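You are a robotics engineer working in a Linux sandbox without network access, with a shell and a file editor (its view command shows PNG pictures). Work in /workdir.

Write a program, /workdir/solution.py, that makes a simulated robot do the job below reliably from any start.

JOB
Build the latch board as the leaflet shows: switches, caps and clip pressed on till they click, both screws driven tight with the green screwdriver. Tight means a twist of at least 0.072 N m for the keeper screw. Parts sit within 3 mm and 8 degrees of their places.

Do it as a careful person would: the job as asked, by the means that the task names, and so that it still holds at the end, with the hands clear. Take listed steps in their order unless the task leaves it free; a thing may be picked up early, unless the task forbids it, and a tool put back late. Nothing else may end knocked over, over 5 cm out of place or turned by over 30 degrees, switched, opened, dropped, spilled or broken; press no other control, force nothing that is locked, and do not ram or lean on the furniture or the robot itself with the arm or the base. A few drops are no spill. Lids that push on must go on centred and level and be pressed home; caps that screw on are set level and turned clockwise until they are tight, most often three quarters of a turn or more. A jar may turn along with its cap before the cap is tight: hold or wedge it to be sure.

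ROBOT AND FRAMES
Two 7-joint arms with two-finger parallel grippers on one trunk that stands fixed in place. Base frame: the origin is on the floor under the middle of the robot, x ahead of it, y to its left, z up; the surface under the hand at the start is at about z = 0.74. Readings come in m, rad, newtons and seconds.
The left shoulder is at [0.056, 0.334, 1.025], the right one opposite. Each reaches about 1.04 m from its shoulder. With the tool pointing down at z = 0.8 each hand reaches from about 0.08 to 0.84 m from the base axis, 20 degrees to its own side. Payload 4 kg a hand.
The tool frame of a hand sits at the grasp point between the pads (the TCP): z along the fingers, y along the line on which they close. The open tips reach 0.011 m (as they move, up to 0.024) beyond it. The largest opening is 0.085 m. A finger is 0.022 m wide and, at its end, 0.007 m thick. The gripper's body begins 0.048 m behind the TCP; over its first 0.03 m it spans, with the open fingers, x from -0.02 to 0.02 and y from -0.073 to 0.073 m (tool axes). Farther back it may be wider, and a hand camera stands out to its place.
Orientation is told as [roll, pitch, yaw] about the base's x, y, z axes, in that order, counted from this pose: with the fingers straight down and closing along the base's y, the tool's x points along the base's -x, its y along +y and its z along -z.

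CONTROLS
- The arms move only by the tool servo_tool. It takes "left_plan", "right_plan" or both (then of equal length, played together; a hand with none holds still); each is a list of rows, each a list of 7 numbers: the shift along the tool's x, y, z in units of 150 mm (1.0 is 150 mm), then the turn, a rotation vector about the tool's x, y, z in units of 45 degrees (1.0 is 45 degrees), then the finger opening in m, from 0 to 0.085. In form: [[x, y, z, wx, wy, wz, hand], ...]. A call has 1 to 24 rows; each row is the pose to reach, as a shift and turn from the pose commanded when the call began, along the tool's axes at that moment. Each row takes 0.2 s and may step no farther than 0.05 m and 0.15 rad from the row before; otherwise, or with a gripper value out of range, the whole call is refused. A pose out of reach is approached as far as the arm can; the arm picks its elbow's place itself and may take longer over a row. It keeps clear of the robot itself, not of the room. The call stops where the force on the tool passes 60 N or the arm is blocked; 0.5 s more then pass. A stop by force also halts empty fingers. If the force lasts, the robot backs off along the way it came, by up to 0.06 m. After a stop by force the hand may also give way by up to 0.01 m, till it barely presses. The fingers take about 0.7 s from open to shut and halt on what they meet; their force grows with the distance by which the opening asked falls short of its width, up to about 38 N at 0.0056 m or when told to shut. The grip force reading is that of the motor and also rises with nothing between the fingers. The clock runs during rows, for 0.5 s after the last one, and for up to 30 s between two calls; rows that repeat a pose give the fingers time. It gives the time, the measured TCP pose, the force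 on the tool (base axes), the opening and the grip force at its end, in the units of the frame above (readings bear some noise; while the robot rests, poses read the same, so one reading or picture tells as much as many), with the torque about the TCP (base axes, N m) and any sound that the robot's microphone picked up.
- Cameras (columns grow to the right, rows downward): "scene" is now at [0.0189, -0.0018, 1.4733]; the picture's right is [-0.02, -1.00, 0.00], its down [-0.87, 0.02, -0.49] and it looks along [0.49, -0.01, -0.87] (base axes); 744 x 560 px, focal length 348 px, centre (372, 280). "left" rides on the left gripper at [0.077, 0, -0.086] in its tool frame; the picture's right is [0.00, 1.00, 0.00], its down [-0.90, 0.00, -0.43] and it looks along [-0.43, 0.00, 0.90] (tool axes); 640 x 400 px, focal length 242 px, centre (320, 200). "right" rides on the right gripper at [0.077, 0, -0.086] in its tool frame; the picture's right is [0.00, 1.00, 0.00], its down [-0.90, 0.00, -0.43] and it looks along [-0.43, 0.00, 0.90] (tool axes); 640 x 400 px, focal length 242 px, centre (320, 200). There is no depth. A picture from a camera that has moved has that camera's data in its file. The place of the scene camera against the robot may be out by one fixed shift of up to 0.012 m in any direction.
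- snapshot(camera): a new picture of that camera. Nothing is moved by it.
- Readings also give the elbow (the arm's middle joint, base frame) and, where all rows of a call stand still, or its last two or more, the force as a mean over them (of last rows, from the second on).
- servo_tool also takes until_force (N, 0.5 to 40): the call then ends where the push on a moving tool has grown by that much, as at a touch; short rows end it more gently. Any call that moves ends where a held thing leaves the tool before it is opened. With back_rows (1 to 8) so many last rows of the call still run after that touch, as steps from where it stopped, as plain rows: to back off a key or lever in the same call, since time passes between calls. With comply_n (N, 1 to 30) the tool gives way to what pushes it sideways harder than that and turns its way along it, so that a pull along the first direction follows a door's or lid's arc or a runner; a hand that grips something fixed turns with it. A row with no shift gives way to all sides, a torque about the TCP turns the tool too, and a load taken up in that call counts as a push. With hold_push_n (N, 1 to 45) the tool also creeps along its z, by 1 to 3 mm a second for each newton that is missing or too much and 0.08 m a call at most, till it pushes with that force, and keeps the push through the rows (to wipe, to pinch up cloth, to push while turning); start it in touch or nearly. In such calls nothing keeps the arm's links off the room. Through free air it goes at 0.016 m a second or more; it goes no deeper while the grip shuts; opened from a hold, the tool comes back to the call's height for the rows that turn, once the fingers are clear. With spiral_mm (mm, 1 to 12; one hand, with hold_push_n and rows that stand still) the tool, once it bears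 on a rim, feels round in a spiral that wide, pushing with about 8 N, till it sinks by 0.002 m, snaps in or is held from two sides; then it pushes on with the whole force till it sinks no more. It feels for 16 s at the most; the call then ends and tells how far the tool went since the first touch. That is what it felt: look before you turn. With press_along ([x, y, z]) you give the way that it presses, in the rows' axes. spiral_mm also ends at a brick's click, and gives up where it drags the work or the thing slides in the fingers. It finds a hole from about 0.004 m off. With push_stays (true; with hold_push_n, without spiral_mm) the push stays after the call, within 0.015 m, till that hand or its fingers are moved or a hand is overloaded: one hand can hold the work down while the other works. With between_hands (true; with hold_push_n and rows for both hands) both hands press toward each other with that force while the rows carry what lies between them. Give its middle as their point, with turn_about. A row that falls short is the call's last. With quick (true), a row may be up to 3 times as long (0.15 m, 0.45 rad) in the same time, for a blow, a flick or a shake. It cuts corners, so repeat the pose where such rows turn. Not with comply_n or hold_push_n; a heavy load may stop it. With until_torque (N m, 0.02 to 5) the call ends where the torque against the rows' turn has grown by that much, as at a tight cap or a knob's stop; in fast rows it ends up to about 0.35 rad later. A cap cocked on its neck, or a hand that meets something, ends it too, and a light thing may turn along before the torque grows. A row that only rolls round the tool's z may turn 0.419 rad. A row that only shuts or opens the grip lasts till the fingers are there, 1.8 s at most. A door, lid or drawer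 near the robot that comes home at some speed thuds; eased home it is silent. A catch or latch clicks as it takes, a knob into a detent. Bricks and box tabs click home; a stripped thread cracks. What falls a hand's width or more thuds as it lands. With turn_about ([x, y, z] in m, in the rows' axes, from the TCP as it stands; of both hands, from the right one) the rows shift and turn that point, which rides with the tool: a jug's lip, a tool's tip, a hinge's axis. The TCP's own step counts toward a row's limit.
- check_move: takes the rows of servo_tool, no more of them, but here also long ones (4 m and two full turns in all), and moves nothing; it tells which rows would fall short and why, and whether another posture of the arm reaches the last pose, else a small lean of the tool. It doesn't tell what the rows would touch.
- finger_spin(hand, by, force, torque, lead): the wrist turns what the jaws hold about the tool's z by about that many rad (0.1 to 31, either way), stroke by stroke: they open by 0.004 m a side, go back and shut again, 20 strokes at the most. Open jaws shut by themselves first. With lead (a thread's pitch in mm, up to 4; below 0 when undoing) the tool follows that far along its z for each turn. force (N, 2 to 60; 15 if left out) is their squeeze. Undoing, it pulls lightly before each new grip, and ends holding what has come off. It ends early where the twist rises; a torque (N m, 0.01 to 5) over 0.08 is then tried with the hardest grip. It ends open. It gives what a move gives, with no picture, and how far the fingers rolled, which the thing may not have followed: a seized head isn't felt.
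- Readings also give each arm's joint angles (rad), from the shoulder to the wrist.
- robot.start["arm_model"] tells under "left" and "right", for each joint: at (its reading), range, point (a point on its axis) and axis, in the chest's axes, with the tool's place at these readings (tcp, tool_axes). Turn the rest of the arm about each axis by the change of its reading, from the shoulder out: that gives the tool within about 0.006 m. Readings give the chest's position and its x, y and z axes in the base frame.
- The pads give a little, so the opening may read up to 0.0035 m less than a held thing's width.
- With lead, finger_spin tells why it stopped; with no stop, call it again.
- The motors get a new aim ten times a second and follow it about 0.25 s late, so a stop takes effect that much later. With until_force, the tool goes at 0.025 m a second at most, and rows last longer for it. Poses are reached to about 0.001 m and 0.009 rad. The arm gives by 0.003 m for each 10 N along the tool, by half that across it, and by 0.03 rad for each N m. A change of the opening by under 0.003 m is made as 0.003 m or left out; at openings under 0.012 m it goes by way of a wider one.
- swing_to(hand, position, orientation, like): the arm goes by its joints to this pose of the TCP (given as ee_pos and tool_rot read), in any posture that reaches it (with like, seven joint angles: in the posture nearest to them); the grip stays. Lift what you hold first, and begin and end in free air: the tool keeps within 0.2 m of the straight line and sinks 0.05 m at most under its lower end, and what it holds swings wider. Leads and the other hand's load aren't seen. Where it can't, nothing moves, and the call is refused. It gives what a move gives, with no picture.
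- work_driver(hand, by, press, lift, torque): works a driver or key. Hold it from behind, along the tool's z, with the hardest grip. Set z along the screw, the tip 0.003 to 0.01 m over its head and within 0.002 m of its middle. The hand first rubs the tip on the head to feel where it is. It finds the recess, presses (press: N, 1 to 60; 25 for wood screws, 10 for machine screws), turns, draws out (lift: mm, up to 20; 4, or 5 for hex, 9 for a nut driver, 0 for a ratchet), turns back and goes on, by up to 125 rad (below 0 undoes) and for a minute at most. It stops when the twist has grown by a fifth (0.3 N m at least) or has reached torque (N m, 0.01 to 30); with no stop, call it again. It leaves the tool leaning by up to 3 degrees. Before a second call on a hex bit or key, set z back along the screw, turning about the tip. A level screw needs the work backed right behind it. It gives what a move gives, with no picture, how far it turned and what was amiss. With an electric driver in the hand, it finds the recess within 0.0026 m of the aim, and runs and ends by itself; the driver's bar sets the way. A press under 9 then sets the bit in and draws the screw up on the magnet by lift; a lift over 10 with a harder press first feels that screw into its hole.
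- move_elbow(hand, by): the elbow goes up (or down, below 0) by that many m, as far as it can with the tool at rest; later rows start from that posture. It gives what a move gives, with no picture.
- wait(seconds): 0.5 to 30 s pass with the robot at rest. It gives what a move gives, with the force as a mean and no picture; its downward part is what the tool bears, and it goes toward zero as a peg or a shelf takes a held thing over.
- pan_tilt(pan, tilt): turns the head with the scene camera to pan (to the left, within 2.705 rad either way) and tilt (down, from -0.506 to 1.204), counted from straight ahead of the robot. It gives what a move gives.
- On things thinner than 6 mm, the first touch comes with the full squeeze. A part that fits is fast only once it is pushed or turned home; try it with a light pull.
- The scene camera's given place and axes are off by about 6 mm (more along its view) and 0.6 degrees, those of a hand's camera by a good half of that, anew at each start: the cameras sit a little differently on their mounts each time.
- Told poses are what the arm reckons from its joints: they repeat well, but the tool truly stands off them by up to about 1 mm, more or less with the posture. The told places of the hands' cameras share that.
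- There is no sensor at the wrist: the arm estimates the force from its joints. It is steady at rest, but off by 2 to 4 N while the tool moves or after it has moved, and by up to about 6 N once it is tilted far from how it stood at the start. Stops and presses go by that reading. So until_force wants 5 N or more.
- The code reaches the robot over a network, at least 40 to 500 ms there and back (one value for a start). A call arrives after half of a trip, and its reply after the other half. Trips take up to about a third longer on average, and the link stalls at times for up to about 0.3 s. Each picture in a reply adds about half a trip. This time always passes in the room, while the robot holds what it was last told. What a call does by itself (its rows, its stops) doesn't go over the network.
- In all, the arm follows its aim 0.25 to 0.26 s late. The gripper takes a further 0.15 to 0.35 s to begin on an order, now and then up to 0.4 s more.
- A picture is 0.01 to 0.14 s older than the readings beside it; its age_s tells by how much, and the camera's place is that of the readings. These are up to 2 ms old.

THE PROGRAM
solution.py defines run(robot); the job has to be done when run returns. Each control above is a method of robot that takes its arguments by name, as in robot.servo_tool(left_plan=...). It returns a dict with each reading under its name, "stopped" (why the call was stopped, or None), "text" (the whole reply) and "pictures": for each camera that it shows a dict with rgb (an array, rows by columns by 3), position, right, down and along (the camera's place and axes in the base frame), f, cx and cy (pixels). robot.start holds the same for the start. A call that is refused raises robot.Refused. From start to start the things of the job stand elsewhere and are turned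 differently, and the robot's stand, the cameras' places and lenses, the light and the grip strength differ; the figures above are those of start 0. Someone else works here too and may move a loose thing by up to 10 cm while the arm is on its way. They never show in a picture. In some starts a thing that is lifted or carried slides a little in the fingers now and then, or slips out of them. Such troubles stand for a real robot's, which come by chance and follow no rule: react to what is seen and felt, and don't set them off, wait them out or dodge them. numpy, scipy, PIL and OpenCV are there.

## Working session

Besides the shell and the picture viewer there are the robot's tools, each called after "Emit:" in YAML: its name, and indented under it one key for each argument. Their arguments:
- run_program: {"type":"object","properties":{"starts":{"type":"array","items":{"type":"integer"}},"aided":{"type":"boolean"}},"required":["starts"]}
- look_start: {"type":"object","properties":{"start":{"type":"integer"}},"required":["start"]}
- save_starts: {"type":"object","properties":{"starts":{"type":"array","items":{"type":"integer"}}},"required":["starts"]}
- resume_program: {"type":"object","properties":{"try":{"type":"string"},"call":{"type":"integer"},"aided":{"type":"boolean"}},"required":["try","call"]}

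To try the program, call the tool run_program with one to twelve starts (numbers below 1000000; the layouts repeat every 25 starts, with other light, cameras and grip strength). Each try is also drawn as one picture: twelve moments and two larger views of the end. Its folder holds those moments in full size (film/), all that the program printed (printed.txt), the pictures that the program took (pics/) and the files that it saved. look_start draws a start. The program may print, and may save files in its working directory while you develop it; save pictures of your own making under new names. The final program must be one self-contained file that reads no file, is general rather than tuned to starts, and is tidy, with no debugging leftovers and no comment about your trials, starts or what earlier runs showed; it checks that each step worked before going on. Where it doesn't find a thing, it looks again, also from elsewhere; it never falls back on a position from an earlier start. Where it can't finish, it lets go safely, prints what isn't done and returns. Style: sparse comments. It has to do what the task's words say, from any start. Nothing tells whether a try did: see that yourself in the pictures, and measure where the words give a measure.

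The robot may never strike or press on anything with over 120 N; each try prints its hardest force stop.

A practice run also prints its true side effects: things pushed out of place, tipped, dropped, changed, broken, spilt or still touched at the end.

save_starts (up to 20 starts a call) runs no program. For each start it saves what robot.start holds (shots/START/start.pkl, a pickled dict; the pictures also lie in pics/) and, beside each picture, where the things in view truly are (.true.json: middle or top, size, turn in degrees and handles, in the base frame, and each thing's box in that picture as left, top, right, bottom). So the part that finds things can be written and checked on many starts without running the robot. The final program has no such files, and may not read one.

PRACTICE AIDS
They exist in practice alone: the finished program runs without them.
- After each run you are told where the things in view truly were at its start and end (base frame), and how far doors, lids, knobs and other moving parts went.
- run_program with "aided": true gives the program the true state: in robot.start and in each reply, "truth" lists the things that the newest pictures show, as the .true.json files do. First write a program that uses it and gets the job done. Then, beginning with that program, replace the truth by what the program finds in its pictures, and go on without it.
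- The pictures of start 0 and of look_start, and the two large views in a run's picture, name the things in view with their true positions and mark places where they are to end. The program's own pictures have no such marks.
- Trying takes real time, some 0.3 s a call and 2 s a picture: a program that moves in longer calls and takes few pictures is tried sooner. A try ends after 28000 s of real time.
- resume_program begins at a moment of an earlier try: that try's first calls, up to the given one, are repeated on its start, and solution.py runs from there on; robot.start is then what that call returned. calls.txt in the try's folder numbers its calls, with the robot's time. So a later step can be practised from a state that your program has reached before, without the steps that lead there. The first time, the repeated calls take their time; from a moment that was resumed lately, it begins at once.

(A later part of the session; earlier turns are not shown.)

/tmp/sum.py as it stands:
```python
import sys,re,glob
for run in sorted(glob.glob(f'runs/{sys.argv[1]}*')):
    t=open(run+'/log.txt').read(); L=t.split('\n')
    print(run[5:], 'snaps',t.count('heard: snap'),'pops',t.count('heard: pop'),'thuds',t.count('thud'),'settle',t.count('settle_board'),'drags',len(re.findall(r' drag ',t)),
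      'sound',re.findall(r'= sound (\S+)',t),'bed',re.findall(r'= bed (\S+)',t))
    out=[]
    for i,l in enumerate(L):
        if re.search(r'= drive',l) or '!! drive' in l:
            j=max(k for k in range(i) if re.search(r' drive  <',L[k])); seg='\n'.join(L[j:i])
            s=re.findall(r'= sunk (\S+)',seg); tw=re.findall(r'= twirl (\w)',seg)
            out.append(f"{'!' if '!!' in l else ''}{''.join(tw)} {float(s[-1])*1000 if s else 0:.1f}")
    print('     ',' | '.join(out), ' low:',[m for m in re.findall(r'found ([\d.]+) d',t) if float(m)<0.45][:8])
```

Emit:
run_program:
  starts: [124,125,126,127,128,129,130,131,132,133,134,135]

```text
start 124: the program ran to its end; ended at 1530 s after 698 calls; force stops 0; side effects: none; picture: runs/048_start124/film.png
truly, at the start (base frame, m): cam lever middle [0.539, -0.041, 0.744], turned 98.0 degrees; cam lever middle [0.719, 0.15, 0.744], turned 114.0 degrees; latch slide middle [0.452, 0.092, 0.744], turned -101.0 degrees; return spring middle [0.498, 0.016, 0.745], turned 76.0 degrees; keeper bar middle [0.719, -0.098, 0.744], turned 87.0 degrees; black microswitch middle [0.644, 0.265, 0.745], turned 71.0 degrees; red microswitch middle [0.574, 0.218, 0.745], turned -145.0 degrees; grey microswitch middle [0.456, 0.288, 0.745], turned 62.0 degrees; push cap middle [0.744, 0.221, 0.745], turned 153.0 degrees; push cap middle [0.631, 0.169, 0.745], turned 19.0 degrees; push cap middle [0.793, -0.277, 0.745], turned -79.0 degrees; push cap middle [0.553, -0.179, 0.745], turned -94.0 degrees; wire clip middle [0.669, -0.231, 0.747], turned -25.0 degrees; keeper screw middle [0.766, -0.106, 0.743], turned 105.0 degrees; green screwdriver middle [0.474, -0.213, 0.755], turned 77.0 degrees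; screw rest middle [0.605, -0.245, 0.749], turned -90.0 degrees
truly, at the end (base frame, m): cam lever middle [0.647, 0.019, 0.754], turned -89.0 degrees; cam lever middle [0.647, -0.041, 0.754], turned -90.0 degrees; latch slide middle [0.604, -0.029, 0.754], turned -90.0 degrees; keeper bar middle [0.672, -0.029, 0.765], turned -90.0 degrees; black microswitch middle [0.672, 0.024, 0.755], turned -90.0 degrees; red microswitch middle [0.672, -0.034, 0.755], turned -91.0 degrees; grey microswitch middle [0.671, -0.092, 0.755], turned -91.0 degrees; push cap middle [0.613, 0.016, 0.765], turned 21.0 degrees; push cap middle [0.643, 0.007, 0.765], turned -163.0 degrees; push cap middle [0.613, -0.064, 0.765], turned -166.0 degrees; push cap middle [0.643, -0.053, 0.765], turned -166.0 degrees; wire clip middle [0.643, -0.101, 0.759], turned 90.0 degrees; keeper screw middle [0.674, 0.064, 0.763], turned 30.0 degrees; start keycap middle [0.545, 0.442, 0.746], turned -94.0 degrees; seven keycap middle [0.545, 0.5, 0.746], turned -101.0 degrees; two keycap middle [0.545, 0.384, 0.746], turned -87.0 degrees
trouble: the screwdriver slipped out

start 125: the program ran to its end; ended at 1561 s after 730 calls; force stops 0; side effects: none; picture: runs/048_start125/film.png
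truly, at the start (base frame, m): cam lever middle [0.417, 0.224, 0.744], turned -12.0 degrees; cam lever middle [0.852, 0.365, 0.744], turned 9.0 degrees; latch slide middle [0.542, 0.4, 0.744], turned -166.0 degrees; return spring middle [0.716, -0.169, 0.745], turned 4.0 degrees; keeper bar middle [0.787, -0.095, 0.744], turned 89.0 degrees; black microswitch middle [0.759, 0.267, 0.745], turned -128.0 degrees; red microswitch middle [0.682, 0.264, 0.745], turned 154.0 degrees; grey microswitch middle [0.617, 0.299, 0.745], turned -178.0 degrees; push cap middle [0.745, -0.017, 0.745], turned 166.0 degrees; push cap middle [0.608, 0.245, 0.745], turned 118.0 degrees; push cap middle [0.541, 0.039, 0.745], turned 137.0 degrees; push cap middle [0.508, 0.3, 0.745], turned 147.0 degrees; wire clip middle [0.753, -0.236, 0.747], turned 153.0 degrees; keeper screw middle [0.472, 0.086, 0.743], turned 158.0 degrees; keeper screw middle [0.528, 0.093, 0.743], turned 16.0 degrees; two keycap middle [0.545, 0.484, 0.746], turned -87.0 degrees
truly, at the end (base frame, m): cam lever middle [0.647, 0.118, 0.754], turned -90.0 degrees; cam lever middle [0.648, 0.058, 0.754], turned -92.0 degrees; latch slide middle [0.604, 0.07, 0.754], turned -90.0 degrees; return spring middle [0.613, -0.014, 0.755], turned -90.0 degrees; keeper bar middle [0.673, 0.07, 0.765], turned 89.0 degrees; black microswitch middle [0.672, 0.124, 0.755], turned -90.0 degrees; red microswitch middle [0.672, 0.066, 0.755], turned -91.0 degrees; grey microswitch middle [0.672, 0.008, 0.755], turned -90.0 degrees; push cap middle [0.643, 0.046, 0.765], turned 143.0 degrees; push cap middle [0.613, 0.115, 0.765], turned 73.0 degrees; push cap middle [0.643, 0.106, 0.765], turned -22.0 degrees; push cap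 middle [0.613, 0.035, 0.765], turned 178.0 degrees; wire clip middle [0.643, -0.002, 0.759], turned 90.0 degrees; keeper screw middle [0.673, -0.024, 0.763], turned -134.0 degrees; keeper screw middle [0.673, 0.164, 0.763], turned 19.0 degrees; two keycap middle [0.545, 0.484, 0.746], turned -87.0 degrees
trouble: the black switch slipped out
trouble: the keeper bar slipped out
trouble: the keeper bar slid in the fingers

start 126: the program ran to its end; ended at 1346 s after 627 calls; force stops 0; side effects: none; picture: runs/048_start126/film.png
truly, at the start (base frame, m): cam lever middle [0.562, 0.176, 0.744], turned 80.0 degrees; cam lever middle [0.64, 0.053, 0.744], turned -19.0 degrees; latch slide middle [0.514, 0.029, 0.744], turned -158.0 degrees; return spring middle [0.647, -0.424, 0.745], turned 148.0 degrees; keeper bar middle [0.765, -0.359, 0.744], turned -68.0 degrees; black microswitch middle [0.777, 0.029, 0.745], turned -101.0 degrees; red microswitch middle [0.512, -0.097, 0.745], turned -133.0 degrees; grey microswitch middle [0.429, 0.17, 0.745], turned -59.0 degrees; push cap middle [0.687, 0.068, 0.745], turned 89.0 degrees; push cap middle [0.753, -0.138, 0.745], turned 103.0 degrees; push cap middle [0.783, -0.089, 0.745], turned 148.0 degrees; push cap middle [0.552, -0.327, 0.745], turned -173.0 degrees; wire clip middle [0.734, 0.085, 0.747], turned -88.0 degrees; keeper screw middle [0.717, -0.385, 0.743], turned -101.0 degrees; keeper screw middle [0.618, 0.003, 0.747], turned 83.0 degrees; green screwdriver middle [0.476, -0.252, 0.755], turned 96.0 degrees
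truly, at the end (base frame, m): cam lever middle [0.647, -0.142, 0.754], turned -91.0 degrees; cam lever middle [0.647, -0.082, 0.754], turned -91.0 degrees; latch slide middle [0.604, -0.129, 0.754], turned -90.0 degrees; return spring middle [0.613, -0.214, 0.755], turned 90.0 degrees; keeper bar middle [0.673, -0.13, 0.765], turned -90.0 degrees; black microswitch middle [0.672, -0.076, 0.755], turned -91.0 degrees; red microswitch middle [0.672, -0.134, 0.755], turned -90.0 degrees; grey microswitch middle [0.671, -0.192, 0.755], turned -90.0 degrees; push cap middle [0.613, -0.085, 0.765], turned 118.0 degrees; push cap middle [0.643, -0.094, 0.765], turned 22.0 degrees; push cap middle [0.643, -0.154, 0.765], turned -136.0 degrees; push cap middle [0.613, -0.165, 0.765], turned 164.0 degrees; wire clip middle [0.643, -0.202, 0.759], turned -91.0 degrees; keeper screw middle [0.674, -0.036, 0.763], turned 88.0 degrees; seven keycap middle [0.545, 0.4, 0.746], turned -101.0 degrees; green screwdriver middle [0.477, -0.252, 0.755], turned 96.0 degrees

start 127: the program ran to its end; ended at 1567 s after 645 calls; force stops 0; side effects: none; picture: runs/048_start127/film.png
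truly, at the start (base frame, m): cam lever middle [0.563, 0.436, 0.744], turned -179.0 degrees; cam lever middle [0.742, 0.352, 0.744], turned -29.0 degrees; latch slide middle [0.487, 0.221, 0.744], turned -124.0 degrees; return spring middle [0.672, -0.157, 0.745], turned -38.0 degrees; keeper bar middle [0.751, -0.156, 0.744], turned 77.0 degrees; black microswitch middle [0.729, 0.206, 0.745], turned 176.0 degrees; red microswitch middle [0.764, 0.154, 0.745], turned 73.0 degrees; grey microswitch middle [0.66, 0.24, 0.745], turned -147.0 degrees; push cap middle [0.544, 0.019, 0.745], turned -77.0 degrees; push cap middle [0.758, 0.099, 0.745], turned -4.0 degrees; push cap middle [0.654, 0.308, 0.745], turned -74.0 degrees; push cap middle [0.741, 0.03, 0.745], turned 64.0 degrees; wire clip middle [0.538, -0.103, 0.747], turned 63.0 degrees; keeper screw middle [0.616, -0.296, 0.744], turned 28.0 degrees; green screwdriver middle [0.453, -0.054, 0.755], turned 96.0 degrees; two keycap middle [0.545, 0.484, 0.746], turned -87.0 degrees
truly, at the end (base frame, m): cam lever middle [0.648, 0.058, 0.754], turned -91.0 degrees; cam lever middle [0.647, 0.118, 0.754], turned -92.0 degrees; latch slide middle [0.604, 0.071, 0.754], turned -90.0 degrees; keeper bar middle [0.673, 0.07, 0.765], turned 90.0 degrees; black microswitch middle [0.672, 0.124, 0.755], turned -90.0 degrees; red microswitch middle [0.672, 0.066, 0.755], turned -90.0 degrees; grey microswitch middle [0.671, 0.008, 0.755], turned -90.0 degrees; push cap middle [0.613, 0.115, 0.765], turned 74.0 degrees; push cap middle [0.643, 0.106, 0.765], turned -74.0 degrees; push cap middle [0.613, 0.035, 0.765], turned 115.0 degrees; push cap middle [0.643, 0.046, 0.765], turned 21.0 degrees; wire clip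 middle [0.643, -0.002, 0.759], turned 90.0 degrees; keeper screw middle [0.672, -0.024, 0.763], turned -163.0 degrees; keeper screw middle [0.674, 0.164, 0.763], turned 58.0 degrees; two keycap middle [0.545, 0.484, 0.746], turned -87.0 degrees; start keycap middle [0.545, 0.542, 0.746], turned -94.0 degrees

start 128: the program ran to its end; ended at 1931 s after 931 calls; force stops 0; side effects: none; picture: runs/048_start128/film.png
truly, at the start (base frame, m): cam lever middle [0.624, 0.275, 0.744], turned 178.0 degrees; cam lever middle [0.725, 0.313, 0.744], turned 80.0 degrees; latch slide middle [0.499, 0.361, 0.744], turned 53.0 degrees; return spring middle [0.555, -0.061, 0.745], turned -20.0 degrees; keeper bar middle [0.667, -0.249, 0.744], turned -93.0 degrees; black microswitch middle [0.759, 0.222, 0.745], turned -101.0 degrees; red microswitch middle [0.518, 0.148, 0.745], turned -2.0 degrees; grey microswitch middle [0.756, 0.15, 0.745], turned -75.0 degrees; push cap middle [0.477, 0.197, 0.745], turned 97.0 degrees; push cap middle [0.543, 0.202, 0.745], turned 30.0 degrees; push cap middle [0.646, 0.232, 0.745], turned 143.0 degrees; push cap middle [0.717, 0.255, 0.745], turned 169.0 degrees; wire clip middle [0.72, -0.26, 0.747], turned -73.0 degrees; keeper screw middle [0.48, -0.023, 0.743], turned -150.0 degrees; screw rest middle [0.605, -0.145, 0.749], turned -90.0 degrees; green screwdriver middle [0.389, -0.006, 0.755], turned 102.0 degrees
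truly, at the end (base frame, m): cam lever middle [0.647, 0.058, 0.754], turned -89.0 degrees; cam lever middle [0.647, 0.119, 0.754], turned -89.0 degrees; latch slide middle [0.604, 0.07, 0.754], turned -90.0 degrees; keeper bar middle [0.673, 0.069, 0.765], turned 90.0 degrees; black microswitch middle [0.672, 0.124, 0.755], turned -90.0 degrees; red microswitch middle [0.672, 0.066, 0.755], turned -90.0 degrees; grey microswitch middle [0.671, 0.008, 0.755], turned -90.0 degrees; push cap middle [0.613, 0.115, 0.765], turned -136.0 degrees; push cap middle [0.613, 0.035, 0.765], turned -109.0 degrees; push cap middle [0.643, 0.106, 0.765], turned -52.0 degrees; push cap middle [0.643, 0.046, 0.765], turned 25.0 degrees; wire clip middle [0.643, -0.002, 0.759], turned 89.0 degrees; keeper screw middle [0.673, 0.164, 0.763], turned 60.0 degrees; keeper screw middle [0.672, -0.024, 0.763], turned -119.0 degrees; two keycap middle [0.545, 0.484, 0.746], turned -87.0 degrees; start keycap middle [0.545, 0.542, 0.746], turned -94.0 degrees
trouble: the cam lever slid in the fingers
trouble: the cam lever slipped out
trouble: the cam lever slipped out
trouble: the cam lever slipped out
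trouble: the fingers did not close on the cam lever as they should
trouble: the cam lever slipped out
trouble: the cam lever slipped out
trouble: the cap slid in the fingers
trouble: the clip slipped out
trouble: the screwdriver slid off the screw

start 129: the program ran to its end; ended at 1333 s after 663 calls; force stops 0; side effects: none; picture: runs/048_start129/film.png
truly, at the start (base frame, m): cam lever middle [0.76, 0.111, 0.744], turned -132.0 degrees; cam lever middle [0.6, 0.33, 0.744], turned -142.0 degrees; latch slide middle [0.528, 0.142, 0.744], turned -96.0 degrees; return spring middle [0.656, -0.125, 0.745], turned -137.0 degrees; keeper bar middle [0.769, -0.122, 0.744], turned -91.0 degrees; black microswitch middle [0.747, 0.035, 0.745], turned 124.0 degrees; red microswitch middle [0.475, 0.144, 0.745], turned -90.0 degrees; grey microswitch middle [0.46, 0.064, 0.745], turned -79.0 degrees; push cap middle [0.55, -0.009, 0.745], turned -80.0 degrees; push cap middle [0.653, 0.212, 0.745], turned -96.0 degrees; push cap middle [0.539, 0.282, 0.745], turned -77.0 degrees; push cap middle [0.491, -0.036, 0.745], turned -87.0 degrees; wire clip middle [0.358, 0.128, 0.747], turned -47.0 degrees; keeper screw middle [0.634, -0.289, 0.743], turned 160.0 degrees; green screwdriver middle [0.494, -0.171, 0.755], turned 99.0 degrees; screw rest middle [0.605, -0.195, 0.749], turned -90.0 degrees
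truly, at the end (base frame, m): cam lever middle [0.647, 0.068, 0.754], turned -92.0 degrees; cam lever middle [0.647, 0.008, 0.754], turned -92.0 degrees; latch slide middle [0.604, 0.021, 0.754], turned -90.0 degrees; return spring middle [0.613, -0.064, 0.755], turned -90.0 degrees; keeper bar middle [0.672, 0.02, 0.765], turned -90.0 degrees; black microswitch middle [0.672, 0.074, 0.755], turned -90.0 degrees; red microswitch middle [0.672, 0.016, 0.755], turned -90.0 degrees; grey microswitch middle [0.672, -0.042, 0.755], turned -90.0 degrees; push cap middle [0.643, 0.056, 0.765], turned 69.0 degrees; push cap middle [0.613, 0.065, 0.765], turned -113.0 degrees; push cap middle [0.613, -0.015, 0.765], turned 87.0 degrees; push cap middle [0.643, -0.004, 0.765], turned 19.0 degrees; wire clip middle [0.643, -0.052, 0.759], turned 89.0 degrees; keeper screw middle [0.673, -0.074, 0.763], turned -14.0 degrees; keeper screw middle [0.673, 0.114, 0.763], turned 67.0 degrees; two keycap middle [0.545, 0.434, 0.746], turned -87.0 degrees
trouble: the latch slide slid in the fingers
trouble: the cap slid in the fingers

start 130: the program ran to its end; ended at 1726 s after 761 calls; force stops 0; side effects: none; picture: runs/048_start130/film.png
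truly, at the start (base frame, m): cam lever middle [0.394, 0.127, 0.744], turned -110.0 degrees; cam lever middle [0.846, 0.278, 0.744], turned 167.0 degrees; latch slide middle [0.381, 0.297, 0.744], turned -144.0 degrees; return spring middle [0.661, -0.295, 0.745], turned 18.0 degrees; keeper bar middle [0.767, -0.027, 0.744], turned 84.0 degrees; black microswitch middle [0.605, 0.269, 0.745], turned -91.0 degrees; red microswitch middle [0.49, 0.307, 0.745], turned 161.0 degrees; grey microswitch middle [0.535, 0.144, 0.745], turned -82.0 degrees; push cap middle [0.497, 0.253, 0.745], turned 87.0 degrees; push cap middle [0.561, 0.069, 0.745], turned -166.0 degrees; push cap middle [0.696, -0.156, 0.745], turned -33.0 degrees; push cap middle [0.547, -0.053, 0.745], turned 154.0 degrees; wire clip middle [0.513, 0.03, 0.747], turned -46.0 degrees; keeper screw middle [0.754, -0.165, 0.743], turned -101.0 degrees; keeper screw middle [0.722, -0.082, 0.743], turned 44.0 degrees; green screwdriver middle [0.463, -0.209, 0.755], turned 54.0 degrees
truly, at the end (base frame, m): cam lever middle [0.648, 0.068, 0.754], turned -91.0 degrees; cam lever middle [0.648, 0.008, 0.754], turned -92.0 degrees; latch slide middle [0.605, 0.019, 0.754], turned -90.0 degrees; return spring middle [0.613, -0.065, 0.755], turned -90.0 degrees; keeper bar middle [0.673, 0.02, 0.765], turned 90.0 degrees; black microswitch middle [0.672, 0.074, 0.755], turned -90.0 degrees; red microswitch middle [0.672, 0.016, 0.755], turned -90.0 degrees; grey microswitch middle [0.672, -0.042, 0.755], turned -90.0 degrees; push cap middle [0.614, -0.015, 0.765], turned 179.0 degrees; push cap middle [0.614, 0.065, 0.765], turned -107.0 degrees; push cap middle [0.644, -0.004, 0.765], turned 129.0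 degrees; push cap middle [0.644, 0.056, 0.765], turned -86.0 degrees; wire clip middle [0.644, -0.052, 0.759], turned -90.0 degrees; keeper screw middle [0.674, -0.074, 0.763], turned -179.0 degrees; keeper screw middle [0.674, 0.114, 0.763], turned -32.0 degrees; two keycap middle [0.545, 0.434, 0.746], turned -87.0 degrees
trouble: the cap slid in the fingers
trouble: the cap slid in the fingers
trouble: the screwdriver slipped out

start 131: the program ran to its end; ended at 1599 s after 663 calls; force stops 0; side effects: none; picture: runs/048_start131/film.png
truly, at the start (base frame, m): cam lever middle [0.52, -0.024, 0.744], turned 0.0 degrees; cam lever middle [0.62, 0.336, 0.744], turned 95.0 degrees; latch slide middle [0.617, 0.241, 0.744], turned 8.0 degrees; return spring middle [0.651, -0.271, 0.745], turned 15.0 degrees; keeper bar middle [0.739, -0.113, 0.744], turned -79.0 degrees; black microswitch middle [0.438, 0.026, 0.745], turned 71.0 degrees; red microswitch middle [0.497, 0.227, 0.745], turned 83.0 degrees; grey microswitch middle [0.55, 0.13, 0.745], turned 103.0 degrees; push cap middle [0.766, 0.208, 0.745], turned 73.0 degrees; push cap middle [0.697, 0.168, 0.745], turned 155.0 degrees; push cap middle [0.537, -0.065, 0.745], turned -45.0 degrees; push cap middle [0.378, 0.074, 0.745], turned -112.0 degrees; wire clip middle [0.394, 0.01, 0.747], turned 29.0 degrees; keeper screw middle [0.378, -0.039, 0.743], turned -179.0 degrees; keeper screw middle [0.521, 0.069, 0.744], turned 144.0 degrees; green screwdriver middle [0.467, -0.233, 0.755], turned 113.0 degrees
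truly, at the end (base frame, m): cam lever middle [0.648, 0.018, 0.754], turned -92.0 degrees; cam lever middle [0.647, -0.041, 0.754], turned -91.0 degrees; latch slide middle [0.604, -0.03, 0.754], turned -90.0 degrees; return spring middle [0.613, -0.113, 0.755], turned 90.0 degrees; keeper bar middle [0.674, -0.03, 0.765], turned -90.0 degrees; black microswitch middle [0.672, 0.024, 0.755], turned -90.0 degrees; red microswitch middle [0.672, -0.034, 0.755], turned -90.0 degrees; grey microswitch middle [0.671, -0.092, 0.755], turned -90.0 degrees; push cap middle [0.613, -0.064, 0.765], turned 18.0 degrees; push cap middle [0.643, -0.054, 0.765], turned 175.0 degrees; push cap middle [0.643, 0.006, 0.765], turned 116.0 degrees; push cap middle [0.613, 0.016, 0.764], turned -113.0 degrees; wire clip middle [0.643, -0.102, 0.759], turned 90.0 degrees; keeper screw middle [0.674, 0.064, 0.763], turned 48.0 degrees; start keycap middle [0.545, 0.442, 0.746], turned -94.0 degrees; seven keycap middle [0.545, 0.5, 0.746], turned -101.0 degrees
trouble: the fingers met something beside the spring
trouble: the fingers met something beside the spring
trouble: the fingers missed the spring

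start 132: the program ran to its end; ended at 1784 s after 851 calls; force stops 0; side effects: none; picture: runs/048_start132/film.png
truly, at the start (base frame, m): cam lever middle [0.432, 0.111, 0.744], turned -20.0 degrees; cam lever middle [0.748, 0.289, 0.744], turned 76.0 degrees; latch slide middle [0.674, 0.25, 0.744], turned 95.0 degrees; keeper bar middle [0.812, -0.249, 0.744], turned 18.0 degrees; black microswitch middle [0.742, 0.193, 0.745], turned 64.0 degrees; red microswitch middle [0.592, 0.316, 0.745], turned -127.0 degrees; grey microswitch middle [0.829, 0.106, 0.745], turned 82.0 degrees; push cap middle [0.542, 0.042, 0.745], turned -85.0 degrees; push cap middle [0.816, -0.003, 0.745], turned 143.0 degrees; push cap middle [0.616, 0.072, 0.745], turned -138.0 degrees; push cap middle [0.571, 0.126, 0.745], turned -96.0 degrees; wire clip middle [0.581, 0.225, 0.747], turned -156.0 degrees; keeper screw middle [0.726, -0.186, 0.744], turned -180.0 degrees; keeper screw middle [0.62, -0.097, 0.743], turned -53.0 degrees; two keycap middle [0.595, 0.434, 0.746], turned -87.0 degrees; zero keycap middle [0.653, 0.434, 0.746], turned -89.0 degrees
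truly, at the end (base frame, m): cam lever middle [0.697, 0.009, 0.754], turned -89.0 degrees; cam lever middle [0.697, 0.069, 0.754], turned -91.0 degrees; latch slide middle [0.654, 0.021, 0.754], turned -89.0 degrees; return spring middle [0.663, -0.064, 0.755], turned -90.0 degrees; keeper bar middle [0.723, 0.02, 0.765], turned 90.0 degrees; black microswitch middle [0.721, 0.074, 0.755], turned -90.0 degrees; red microswitch middle [0.722, 0.016, 0.755], turned -90.0 degrees; grey microswitch middle [0.722, -0.042, 0.755], turned -90.0 degrees; push cap middle [0.663, -0.015, 0.765], turned -35.0 degrees; push cap middle [0.693, -0.004, 0.765], turned 72.0 degrees; push cap middle [0.693, 0.056, 0.765], turned 168.0 degrees; push cap middle [0.663, 0.065, 0.765], turned 29.0 degrees; wire clip middle [0.693, -0.052, 0.759], turned 90.0 degrees; keeper screw middle [0.722, 0.114, 0.763], turned -50.0 degrees; keeper screw middle [0.724, -0.074, 0.763], turned 29.0 degrees; two keycap middle [0.595, 0.434, 0.746], turned -87.0 degrees
trouble: the board had ridden up on its fixture
trouble: the screwdriver slipped out

start 133: the program ran to its end; ended at 3044 s after 1258 calls; force stops 0; side effects: none; picture: runs/048_start133/film.png
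truly, at the start (base frame, m): cam lever middle [0.683, 0.257, 0.744], turned -175.0 degrees; cam lever middle [0.821, 0.241, 0.744], turned 89.0 degrees; latch slide middle [0.42, -0.079, 0.744], turned -15.0 degrees; return spring middle [0.745, -0.167, 0.745], turned 142.0 degrees; keeper bar middle [0.755, 0.063, 0.744], turned 106.0 degrees; black microswitch middle [0.431, 0.042, 0.745], turned -2.0 degrees; red microswitch middle [0.631, 0.166, 0.745], turned -81.0 degrees; grey microswitch middle [0.699, 0.207, 0.745], turned -125.0 degrees; push cap middle [0.545, 0.212, 0.745], turned 29.0 degrees; push cap middle [0.77, -0.118, 0.745], turned 114.0 degrees; push cap middle [0.467, 0.171, 0.745], turned 35.0 degrees; push cap middle [0.672, -0.249, 0.745], turned -25.0 degrees; wire clip middle [0.728, -0.231, 0.747], turned 134.0 degrees; keeper screw middle [0.556, -0.142, 0.743], turned 18.0 degrees; keeper screw middle [0.753, -0.32, 0.743], turned -75.0 degrees; green screwdriver middle [0.496, -0.269, 0.755], turned 102.0 degrees
truly, at the end (base frame, m): cam lever middle [0.646, 0.018, 0.754], turned -88.0 degrees; cam lever middle [0.647, -0.042, 0.754], turned -91.0 degrees; latch slide middle [0.603, -0.03, 0.754], turned -90.0 degrees; return spring middle [0.509, -0.26, 0.745], turned -29.0 degrees; keeper bar middle [0.673, -0.03, 0.765], turned 90.0 degrees; black microswitch middle [0.671, 0.023, 0.755], turned -90.0 degrees; red microswitch middle [0.671, -0.035, 0.755], turned -90.0 degrees; grey microswitch middle [0.671, -0.093, 0.755], turned -90.0 degrees; push cap middle [0.612, 0.014, 0.765], turned -173.0 degrees; push cap middle [0.642, 0.005, 0.765], turned -147.0 degrees; push cap middle [0.612, -0.066, 0.765], turned 15.0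 degrees; push cap middle [0.642, -0.055, 0.765], turned 130.0 degrees; wire clip middle [0.642, -0.103, 0.759], turned -90.0 degrees; keeper screw middle [0.672, 0.063, 0.763], turned 49.0 degrees; start keycap middle [0.545, 0.442, 0.746], turned -94.0 degrees; seven keycap middle [0.545, 0.5, 0.746], turned -101.0 degrees
trouble: the black switch slipped out
trouble: the cap slid in the fingers
trouble: the screw does not follow the screwdriver
trouble: the spring was not on its seat
trouble: no spring was found
trouble: the fingers missed the spring
trouble: the fingers missed the spring
trouble: no spring was found
trouble: the fingers missed the spring
trouble: no spring was found
trouble: the fingers missed the spring
not done: see that the spring is still in its pocket

start 134: the program ran to its end; ended at 1249 s after 609 calls; force stops 0; side effects: none; picture: runs/048_start134/film.png
truly, at the start (base frame, m): cam lever middle [0.531, 0.015, 0.744], turned -25.0 degrees; cam lever middle [0.733, 0.18, 0.744], turned 5.0 degrees; latch slide middle [0.536, 0.204, 0.744], turned 85.0 degrees; return spring middle [0.679, -0.3, 0.745], turned 12.0 degrees; keeper bar middle [0.739, -0.21, 0.744], turned -86.0 degrees; black microswitch middle [0.458, 0.01, 0.745], turned 127.0 degrees; red microswitch middle [0.538, 0.306, 0.745], turned -180.0 degrees; grey microswitch middle [0.766, 0.072, 0.745], turned -130.0 degrees; push cap middle [0.75, 0.134, 0.745], turned -5.0 degrees; push cap middle [0.685, 0.167, 0.745], turned -107.0 degrees; push cap middle [0.489, -0.251, 0.745], turned -50.0 degrees; push cap middle [0.588, -0.349, 0.745], turned 139.0 degrees; wire clip middle [0.418, 0.173, 0.747], turned 24.0 degrees; keeper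 screw middle [0.532, -0.252, 0.743], turned 22.0 degrees; keeper screw middle [0.529, -0.028, 0.743], turned 154.0 degrees; two keycap middle [0.545, 0.384, 0.746], turned -87.0 degrees
truly, at the end (base frame, m): cam lever middle [0.647, 0.019, 0.754], turned -90.0 degrees; cam lever middle [0.646, -0.04, 0.754], turned -87.0 degrees; latch slide middle [0.604, -0.029, 0.754], turned -90.0 degrees; return spring middle [0.613, -0.113, 0.755], turned -90.0 degrees; keeper bar middle [0.673, -0.029, 0.765], turned -91.0 degrees; black microswitch middle [0.672, 0.025, 0.755], turned -90.0 degrees; red microswitch middle [0.672, -0.033, 0.755], turned -90.0 degrees; grey microswitch middle [0.671, -0.091, 0.755], turned -90.0 degrees; push cap middle [0.643, 0.007, 0.765], turned -52.0 degrees; push cap middle [0.643, -0.053, 0.765], turned -47.0 degrees; push cap middle [0.613, 0.016, 0.765], turned -103.0 degrees; push cap middle [0.613, -0.064, 0.765], turned -67.0 degrees; wire clip middle [0.643, -0.101, 0.759], turned 90.0 degrees; keeper screw middle [0.673, 0.065, 0.763], turned 61.0 degrees; start keycap middle [0.545, 0.442, 0.746], turned -94.0 degrees; seven keycap middle [0.545, 0.5, 0.746], turned -101.0 degrees

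start 135: the program ran to its end; ended at 1686 s after 833 calls; force stops 0; side effects: none; picture: runs/048_start135/film.png
truly, at the start (base frame, m): cam lever middle [0.426, 0.29, 0.744], turned 150.0 degrees; cam lever middle [0.557, 0.302, 0.744], turned 48.0 degrees; latch slide middle [0.682, 0.177, 0.744], turned 140.0 degrees; return spring middle [0.694, -0.169, 0.745], turned -4.0 degrees; keeper bar middle [0.742, -0.115, 0.744], turned 84.0 degrees; black microswitch middle [0.794, 0.27, 0.745], turned 108.0 degrees; red microswitch middle [0.586, 0.228, 0.745], turned -113.0 degrees; grey microswitch middle [0.821, 0.199, 0.745], turned -123.0 degrees; push cap middle [0.515, 0.216, 0.745], turned 161.0 degrees; push cap middle [0.773, 0.131, 0.745], turned 2.0 degrees; push cap middle [0.526, 0.07, 0.745], turned -163.0 degrees; push cap middle [0.596, 0.166, 0.745], turned 87.0 degrees; wire clip middle [0.531, -0.242, 0.747], turned 91.0 degrees; keeper screw middle [0.786, -0.108, 0.743], turned -37.0 degrees; keeper screw middle [0.417, -0.047, 0.743], turned 104.0 degrees; green screwdriver middle [0.473, -0.268, 0.755], turned 97.0 degrees
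truly, at the end (base frame, m): cam lever middle [0.647, -0.041, 0.754], turned -89.0 degrees; cam lever middle [0.648, 0.019, 0.754], turned -93.0 degrees; latch slide middle [0.604, -0.03, 0.754], turned -90.0 degrees; return spring middle [0.612, -0.113, 0.755], turned -91.0 degrees; keeper bar middle [0.672, -0.029, 0.765], turned 90.0 degrees; black microswitch middle [0.672, 0.024, 0.755], turned -90.0 degrees; red microswitch middle [0.672, -0.034, 0.755], turned -90.0 degrees; grey microswitch middle [0.672, -0.092, 0.755], turned -90.0 degrees; push cap middle [0.613, -0.064, 0.765], turned -158.0 degrees; push cap middle [0.613, 0.016, 0.765], turned -48.0 degrees; push cap middle [0.643, 0.007, 0.765], turned 9.0 degrees; push cap middle [0.643, -0.053, 0.765], turned 156.0 degrees; wire clip middle [0.643, -0.101, 0.759], turned -91.0 degrees; keeper screw middle [0.674, 0.064, 0.763], turned 12.0 degrees; start keycap middle [0.545, 0.442, 0.746], turned -94.0 degrees; green screwdriver middle [0.473, -0.268, 0.755], turned 98.0 degrees
trouble: the screwdriver slid off the screw
trouble: the screwdriver slid off the screw
trouble: the screwdriver slipped out
trouble: the screwdriver slid off the screw
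```

```bash
cd /workdir && python /tmp/sum.py 048
```

```text
048_start124 snaps 9 pops 1 thuds 0 settle 1 drags 0 sound ['-0.000395', '-8.42e-05'] bed ['-0.00103', '-0.000882']
      ! 0.0 | FFFFFFFFFFTTT 10.8 | FFFFFFFFTTT 7.2  low: []
048_start125 snaps 8 pops 0 thuds 0 settle 1 drags 0 sound ['-0.000227', '-0.000609'] bed ['-0.000816', '-0.000539']
      FFFFFFFFTTT 8.5 | FFFFFFFTFTTT 7.6  low: []
048_start126 snaps 8 pops 0 thuds 0 settle 1 drags 0 sound ['-0.000754', '-0.000683'] bed ['-0.000175', '-0.000811']
      FFFFFFFFTTT 9.5 | FFFFFFFFTTT 7.4  low: []
048_start127 snaps 8 pops 0 thuds 0 settle 1 drags 0 sound ['-0.000788', '-0.000253'] bed ['-0.00112', '-0.000931']
      FFFFFFFFTTT 11.2 | FFFFFFFFTTT 9.4  low: []
048_start128 snaps 8 pops 0 thuds 0 settle 1 drags 0 sound ['-0.000584', '-0.00077'] bed ['-0.00103', '-0.000982']
      !FFFF 7.8 | FFFFTTT 8.1 | FFFFFFFFTTT 7.8  low: []
048_start129 snaps 8 pops 0 thuds 0 settle 1 drags 0 sound ['-0.000614', '-0.000745'] bed ['-0.00128', '-0.000443']
      FFFFFFTFFTTT 9.7 | FFFFFFFFTTT 9.2  low: ['0.438', '0.427', '0.425', '0.448', '0.445', '0.435', '0.436', '0.444']
048_start130 snaps 8 pops 0 thuds 0 settle 1 drags 0 sound ['-0.000262', '-0.000901'] bed ['-0.0014', '-0.00126']
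      FFFFTFFFFTTT 9.8 | ! 0.0 | FFFFTFFFFFTTT 9.4  low: []
048_start131 snaps 9 pops 1 thuds 0 settle 1 drags 0 sound ['-0.000486', '-0.000747'] bed ['-0.0012', '-0.000725']
      FFFFFFFFTTT 9.2 | FFFFFFFFTTT 7.4  low: ['0.442']
048_start132 snaps 8 pops 0 thuds 0 settle 2 drags 0 sound ['-7.06e-05', '0.000137'] bed ['-0.00048', '-0.000794']
      ! 0.0 | ! 0.0 | FFFFFFFFTTT 9.0 | FFFFFFFFTTT 8.4  low: []
048_start133 snaps 8 pops 0 thuds 0 settle 1 drags 0 sound ['-0.000686', '-0.000574'] bed ['-0.00106', '-0.00707', '-0.00698']
      TFFFFFFFFTTT 11.3 | !FFFTFF 5.3 | FFFFTTT 8.0  low: ['0.447', '0.448', '0.446', '0.445']
048_start134 snaps 8 pops 0 thuds 0 settle 2 drags 1 sound ['-0.000532', '-0.000941'] bed ['-0.000583', '-0.000946']
      FFFFFFFFTTT 7.7 | FFFFFFFFTTT 6.8  low: ['0.425']
048_start135 snaps 8 pops 0 thuds 0 settle 1 drags 0 sound ['-0.000947', '-0.000531', '-0.00365'] bed ['-0.000545', '-0.000463']
      !FFF 3.4 | !FFFTFF 8.2 | FFTTT 9.4 | ! 0.0 | !FFF 6.6 | FFFFFTTT 8.6  low: ['0.446']
```

```bash
cd /workdir && grep -n -E "^ *[0-9]+ +[0-9]+  ?(install|drive|= drive|!!|recover|return_driver|settle_board|finish)" runs/048_start133/log.txt | cut -c1-200 | tail -70
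```

```text
3:  45     76  install  <black switch -58,30>
13:  53    101  !! install Dropped the black switch slipped out
14:  53    101  recover  the black switch slipped out
21:  55    109  install  <black switch -58,30>
51:  89    175  install  <red switch 0,30>
73: 109    208  install  <grey switch 58,30>
95: 131    252  install  <cam lever -36,0>
110: 147    285  install  <cam lever 24,0>
132: 175    342  install  <latch slide 0,-30>
146: 191    380  install  <cap -36,0>
162: 208    417  install  <cap 24,0>
179: 224    454  install  <cap -45,-30>
195: 241    488  install  <cap 35,-30>
206: 251    514  !! install Trouble the cap slid in the fingers
207: 251    514  recover  the cap slid in the fingers
216: 258    528  install  <cap 35,-30>
243: 290    594  install  <clip 72,0>
267: 317    643  install  <spring 84,-30>
285: 336    679  install  <keeper bar 0,30>
300: 351    710  install  <screw -94,30>
328: 378    793  install  <screw 94,30>
363: 406    870  drive  <screw -94,30>
468: 527   1192  = drive 
469: 527   1192  drive  <screw 94,30>
524: 590   1370  !! drive Trouble the screw does not follow the screwdriver
525: 590   1370  recover  the screw does not follow the screwdriver
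526: 590   1370  drive  <screw 94,30>
582: 654   1543  = drive 
583: 654   1543  return_driver 
622: 694   1631  settle_board 
629: 699   1645  install  <spring 84,-30>
650: 717   1690  !! install Trouble the spring was not on its seat
651: 717   1690  recover  the spring was not on its seat
652: 717   1690  install  <spring 84,-30>
722: 794   1891  !! install Trouble no spring was found
723: 794   1891  recover  no spring was found
724: 794   1891  install  <spring 84,-30>
791: 882   2118  !! install Trouble the fingers missed the spring
792: 882   2118  recover  the fingers missed the spring
793: 883   2119  install  <spring 84,-30>
853: 959   2308  !! install Trouble the fingers missed the spring
854: 959   2308  recover  the fingers missed the spring
855: 960   2309  install  <spring 84,-30>
902:1023   2465  !! install Trouble no spring was found
903:1023   2465  recover  no spring was found
904:1023   2465  install  <spring 84,-30>
971:1112   2689  !! install Trouble the fingers missed the spring
972:1112   2689  recover  the fingers missed the spring
973:1113   2690  install  <spring 84,-30>
1026:1177   2836  !! install Trouble no spring was found
1027:1177   2836  recover  no spring was found
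1028:1177   2836  install  <spring 84,-30>
1095:1256   3040  !! install Trouble the fingers missed the spring
1096:1256   3040  finish 
```

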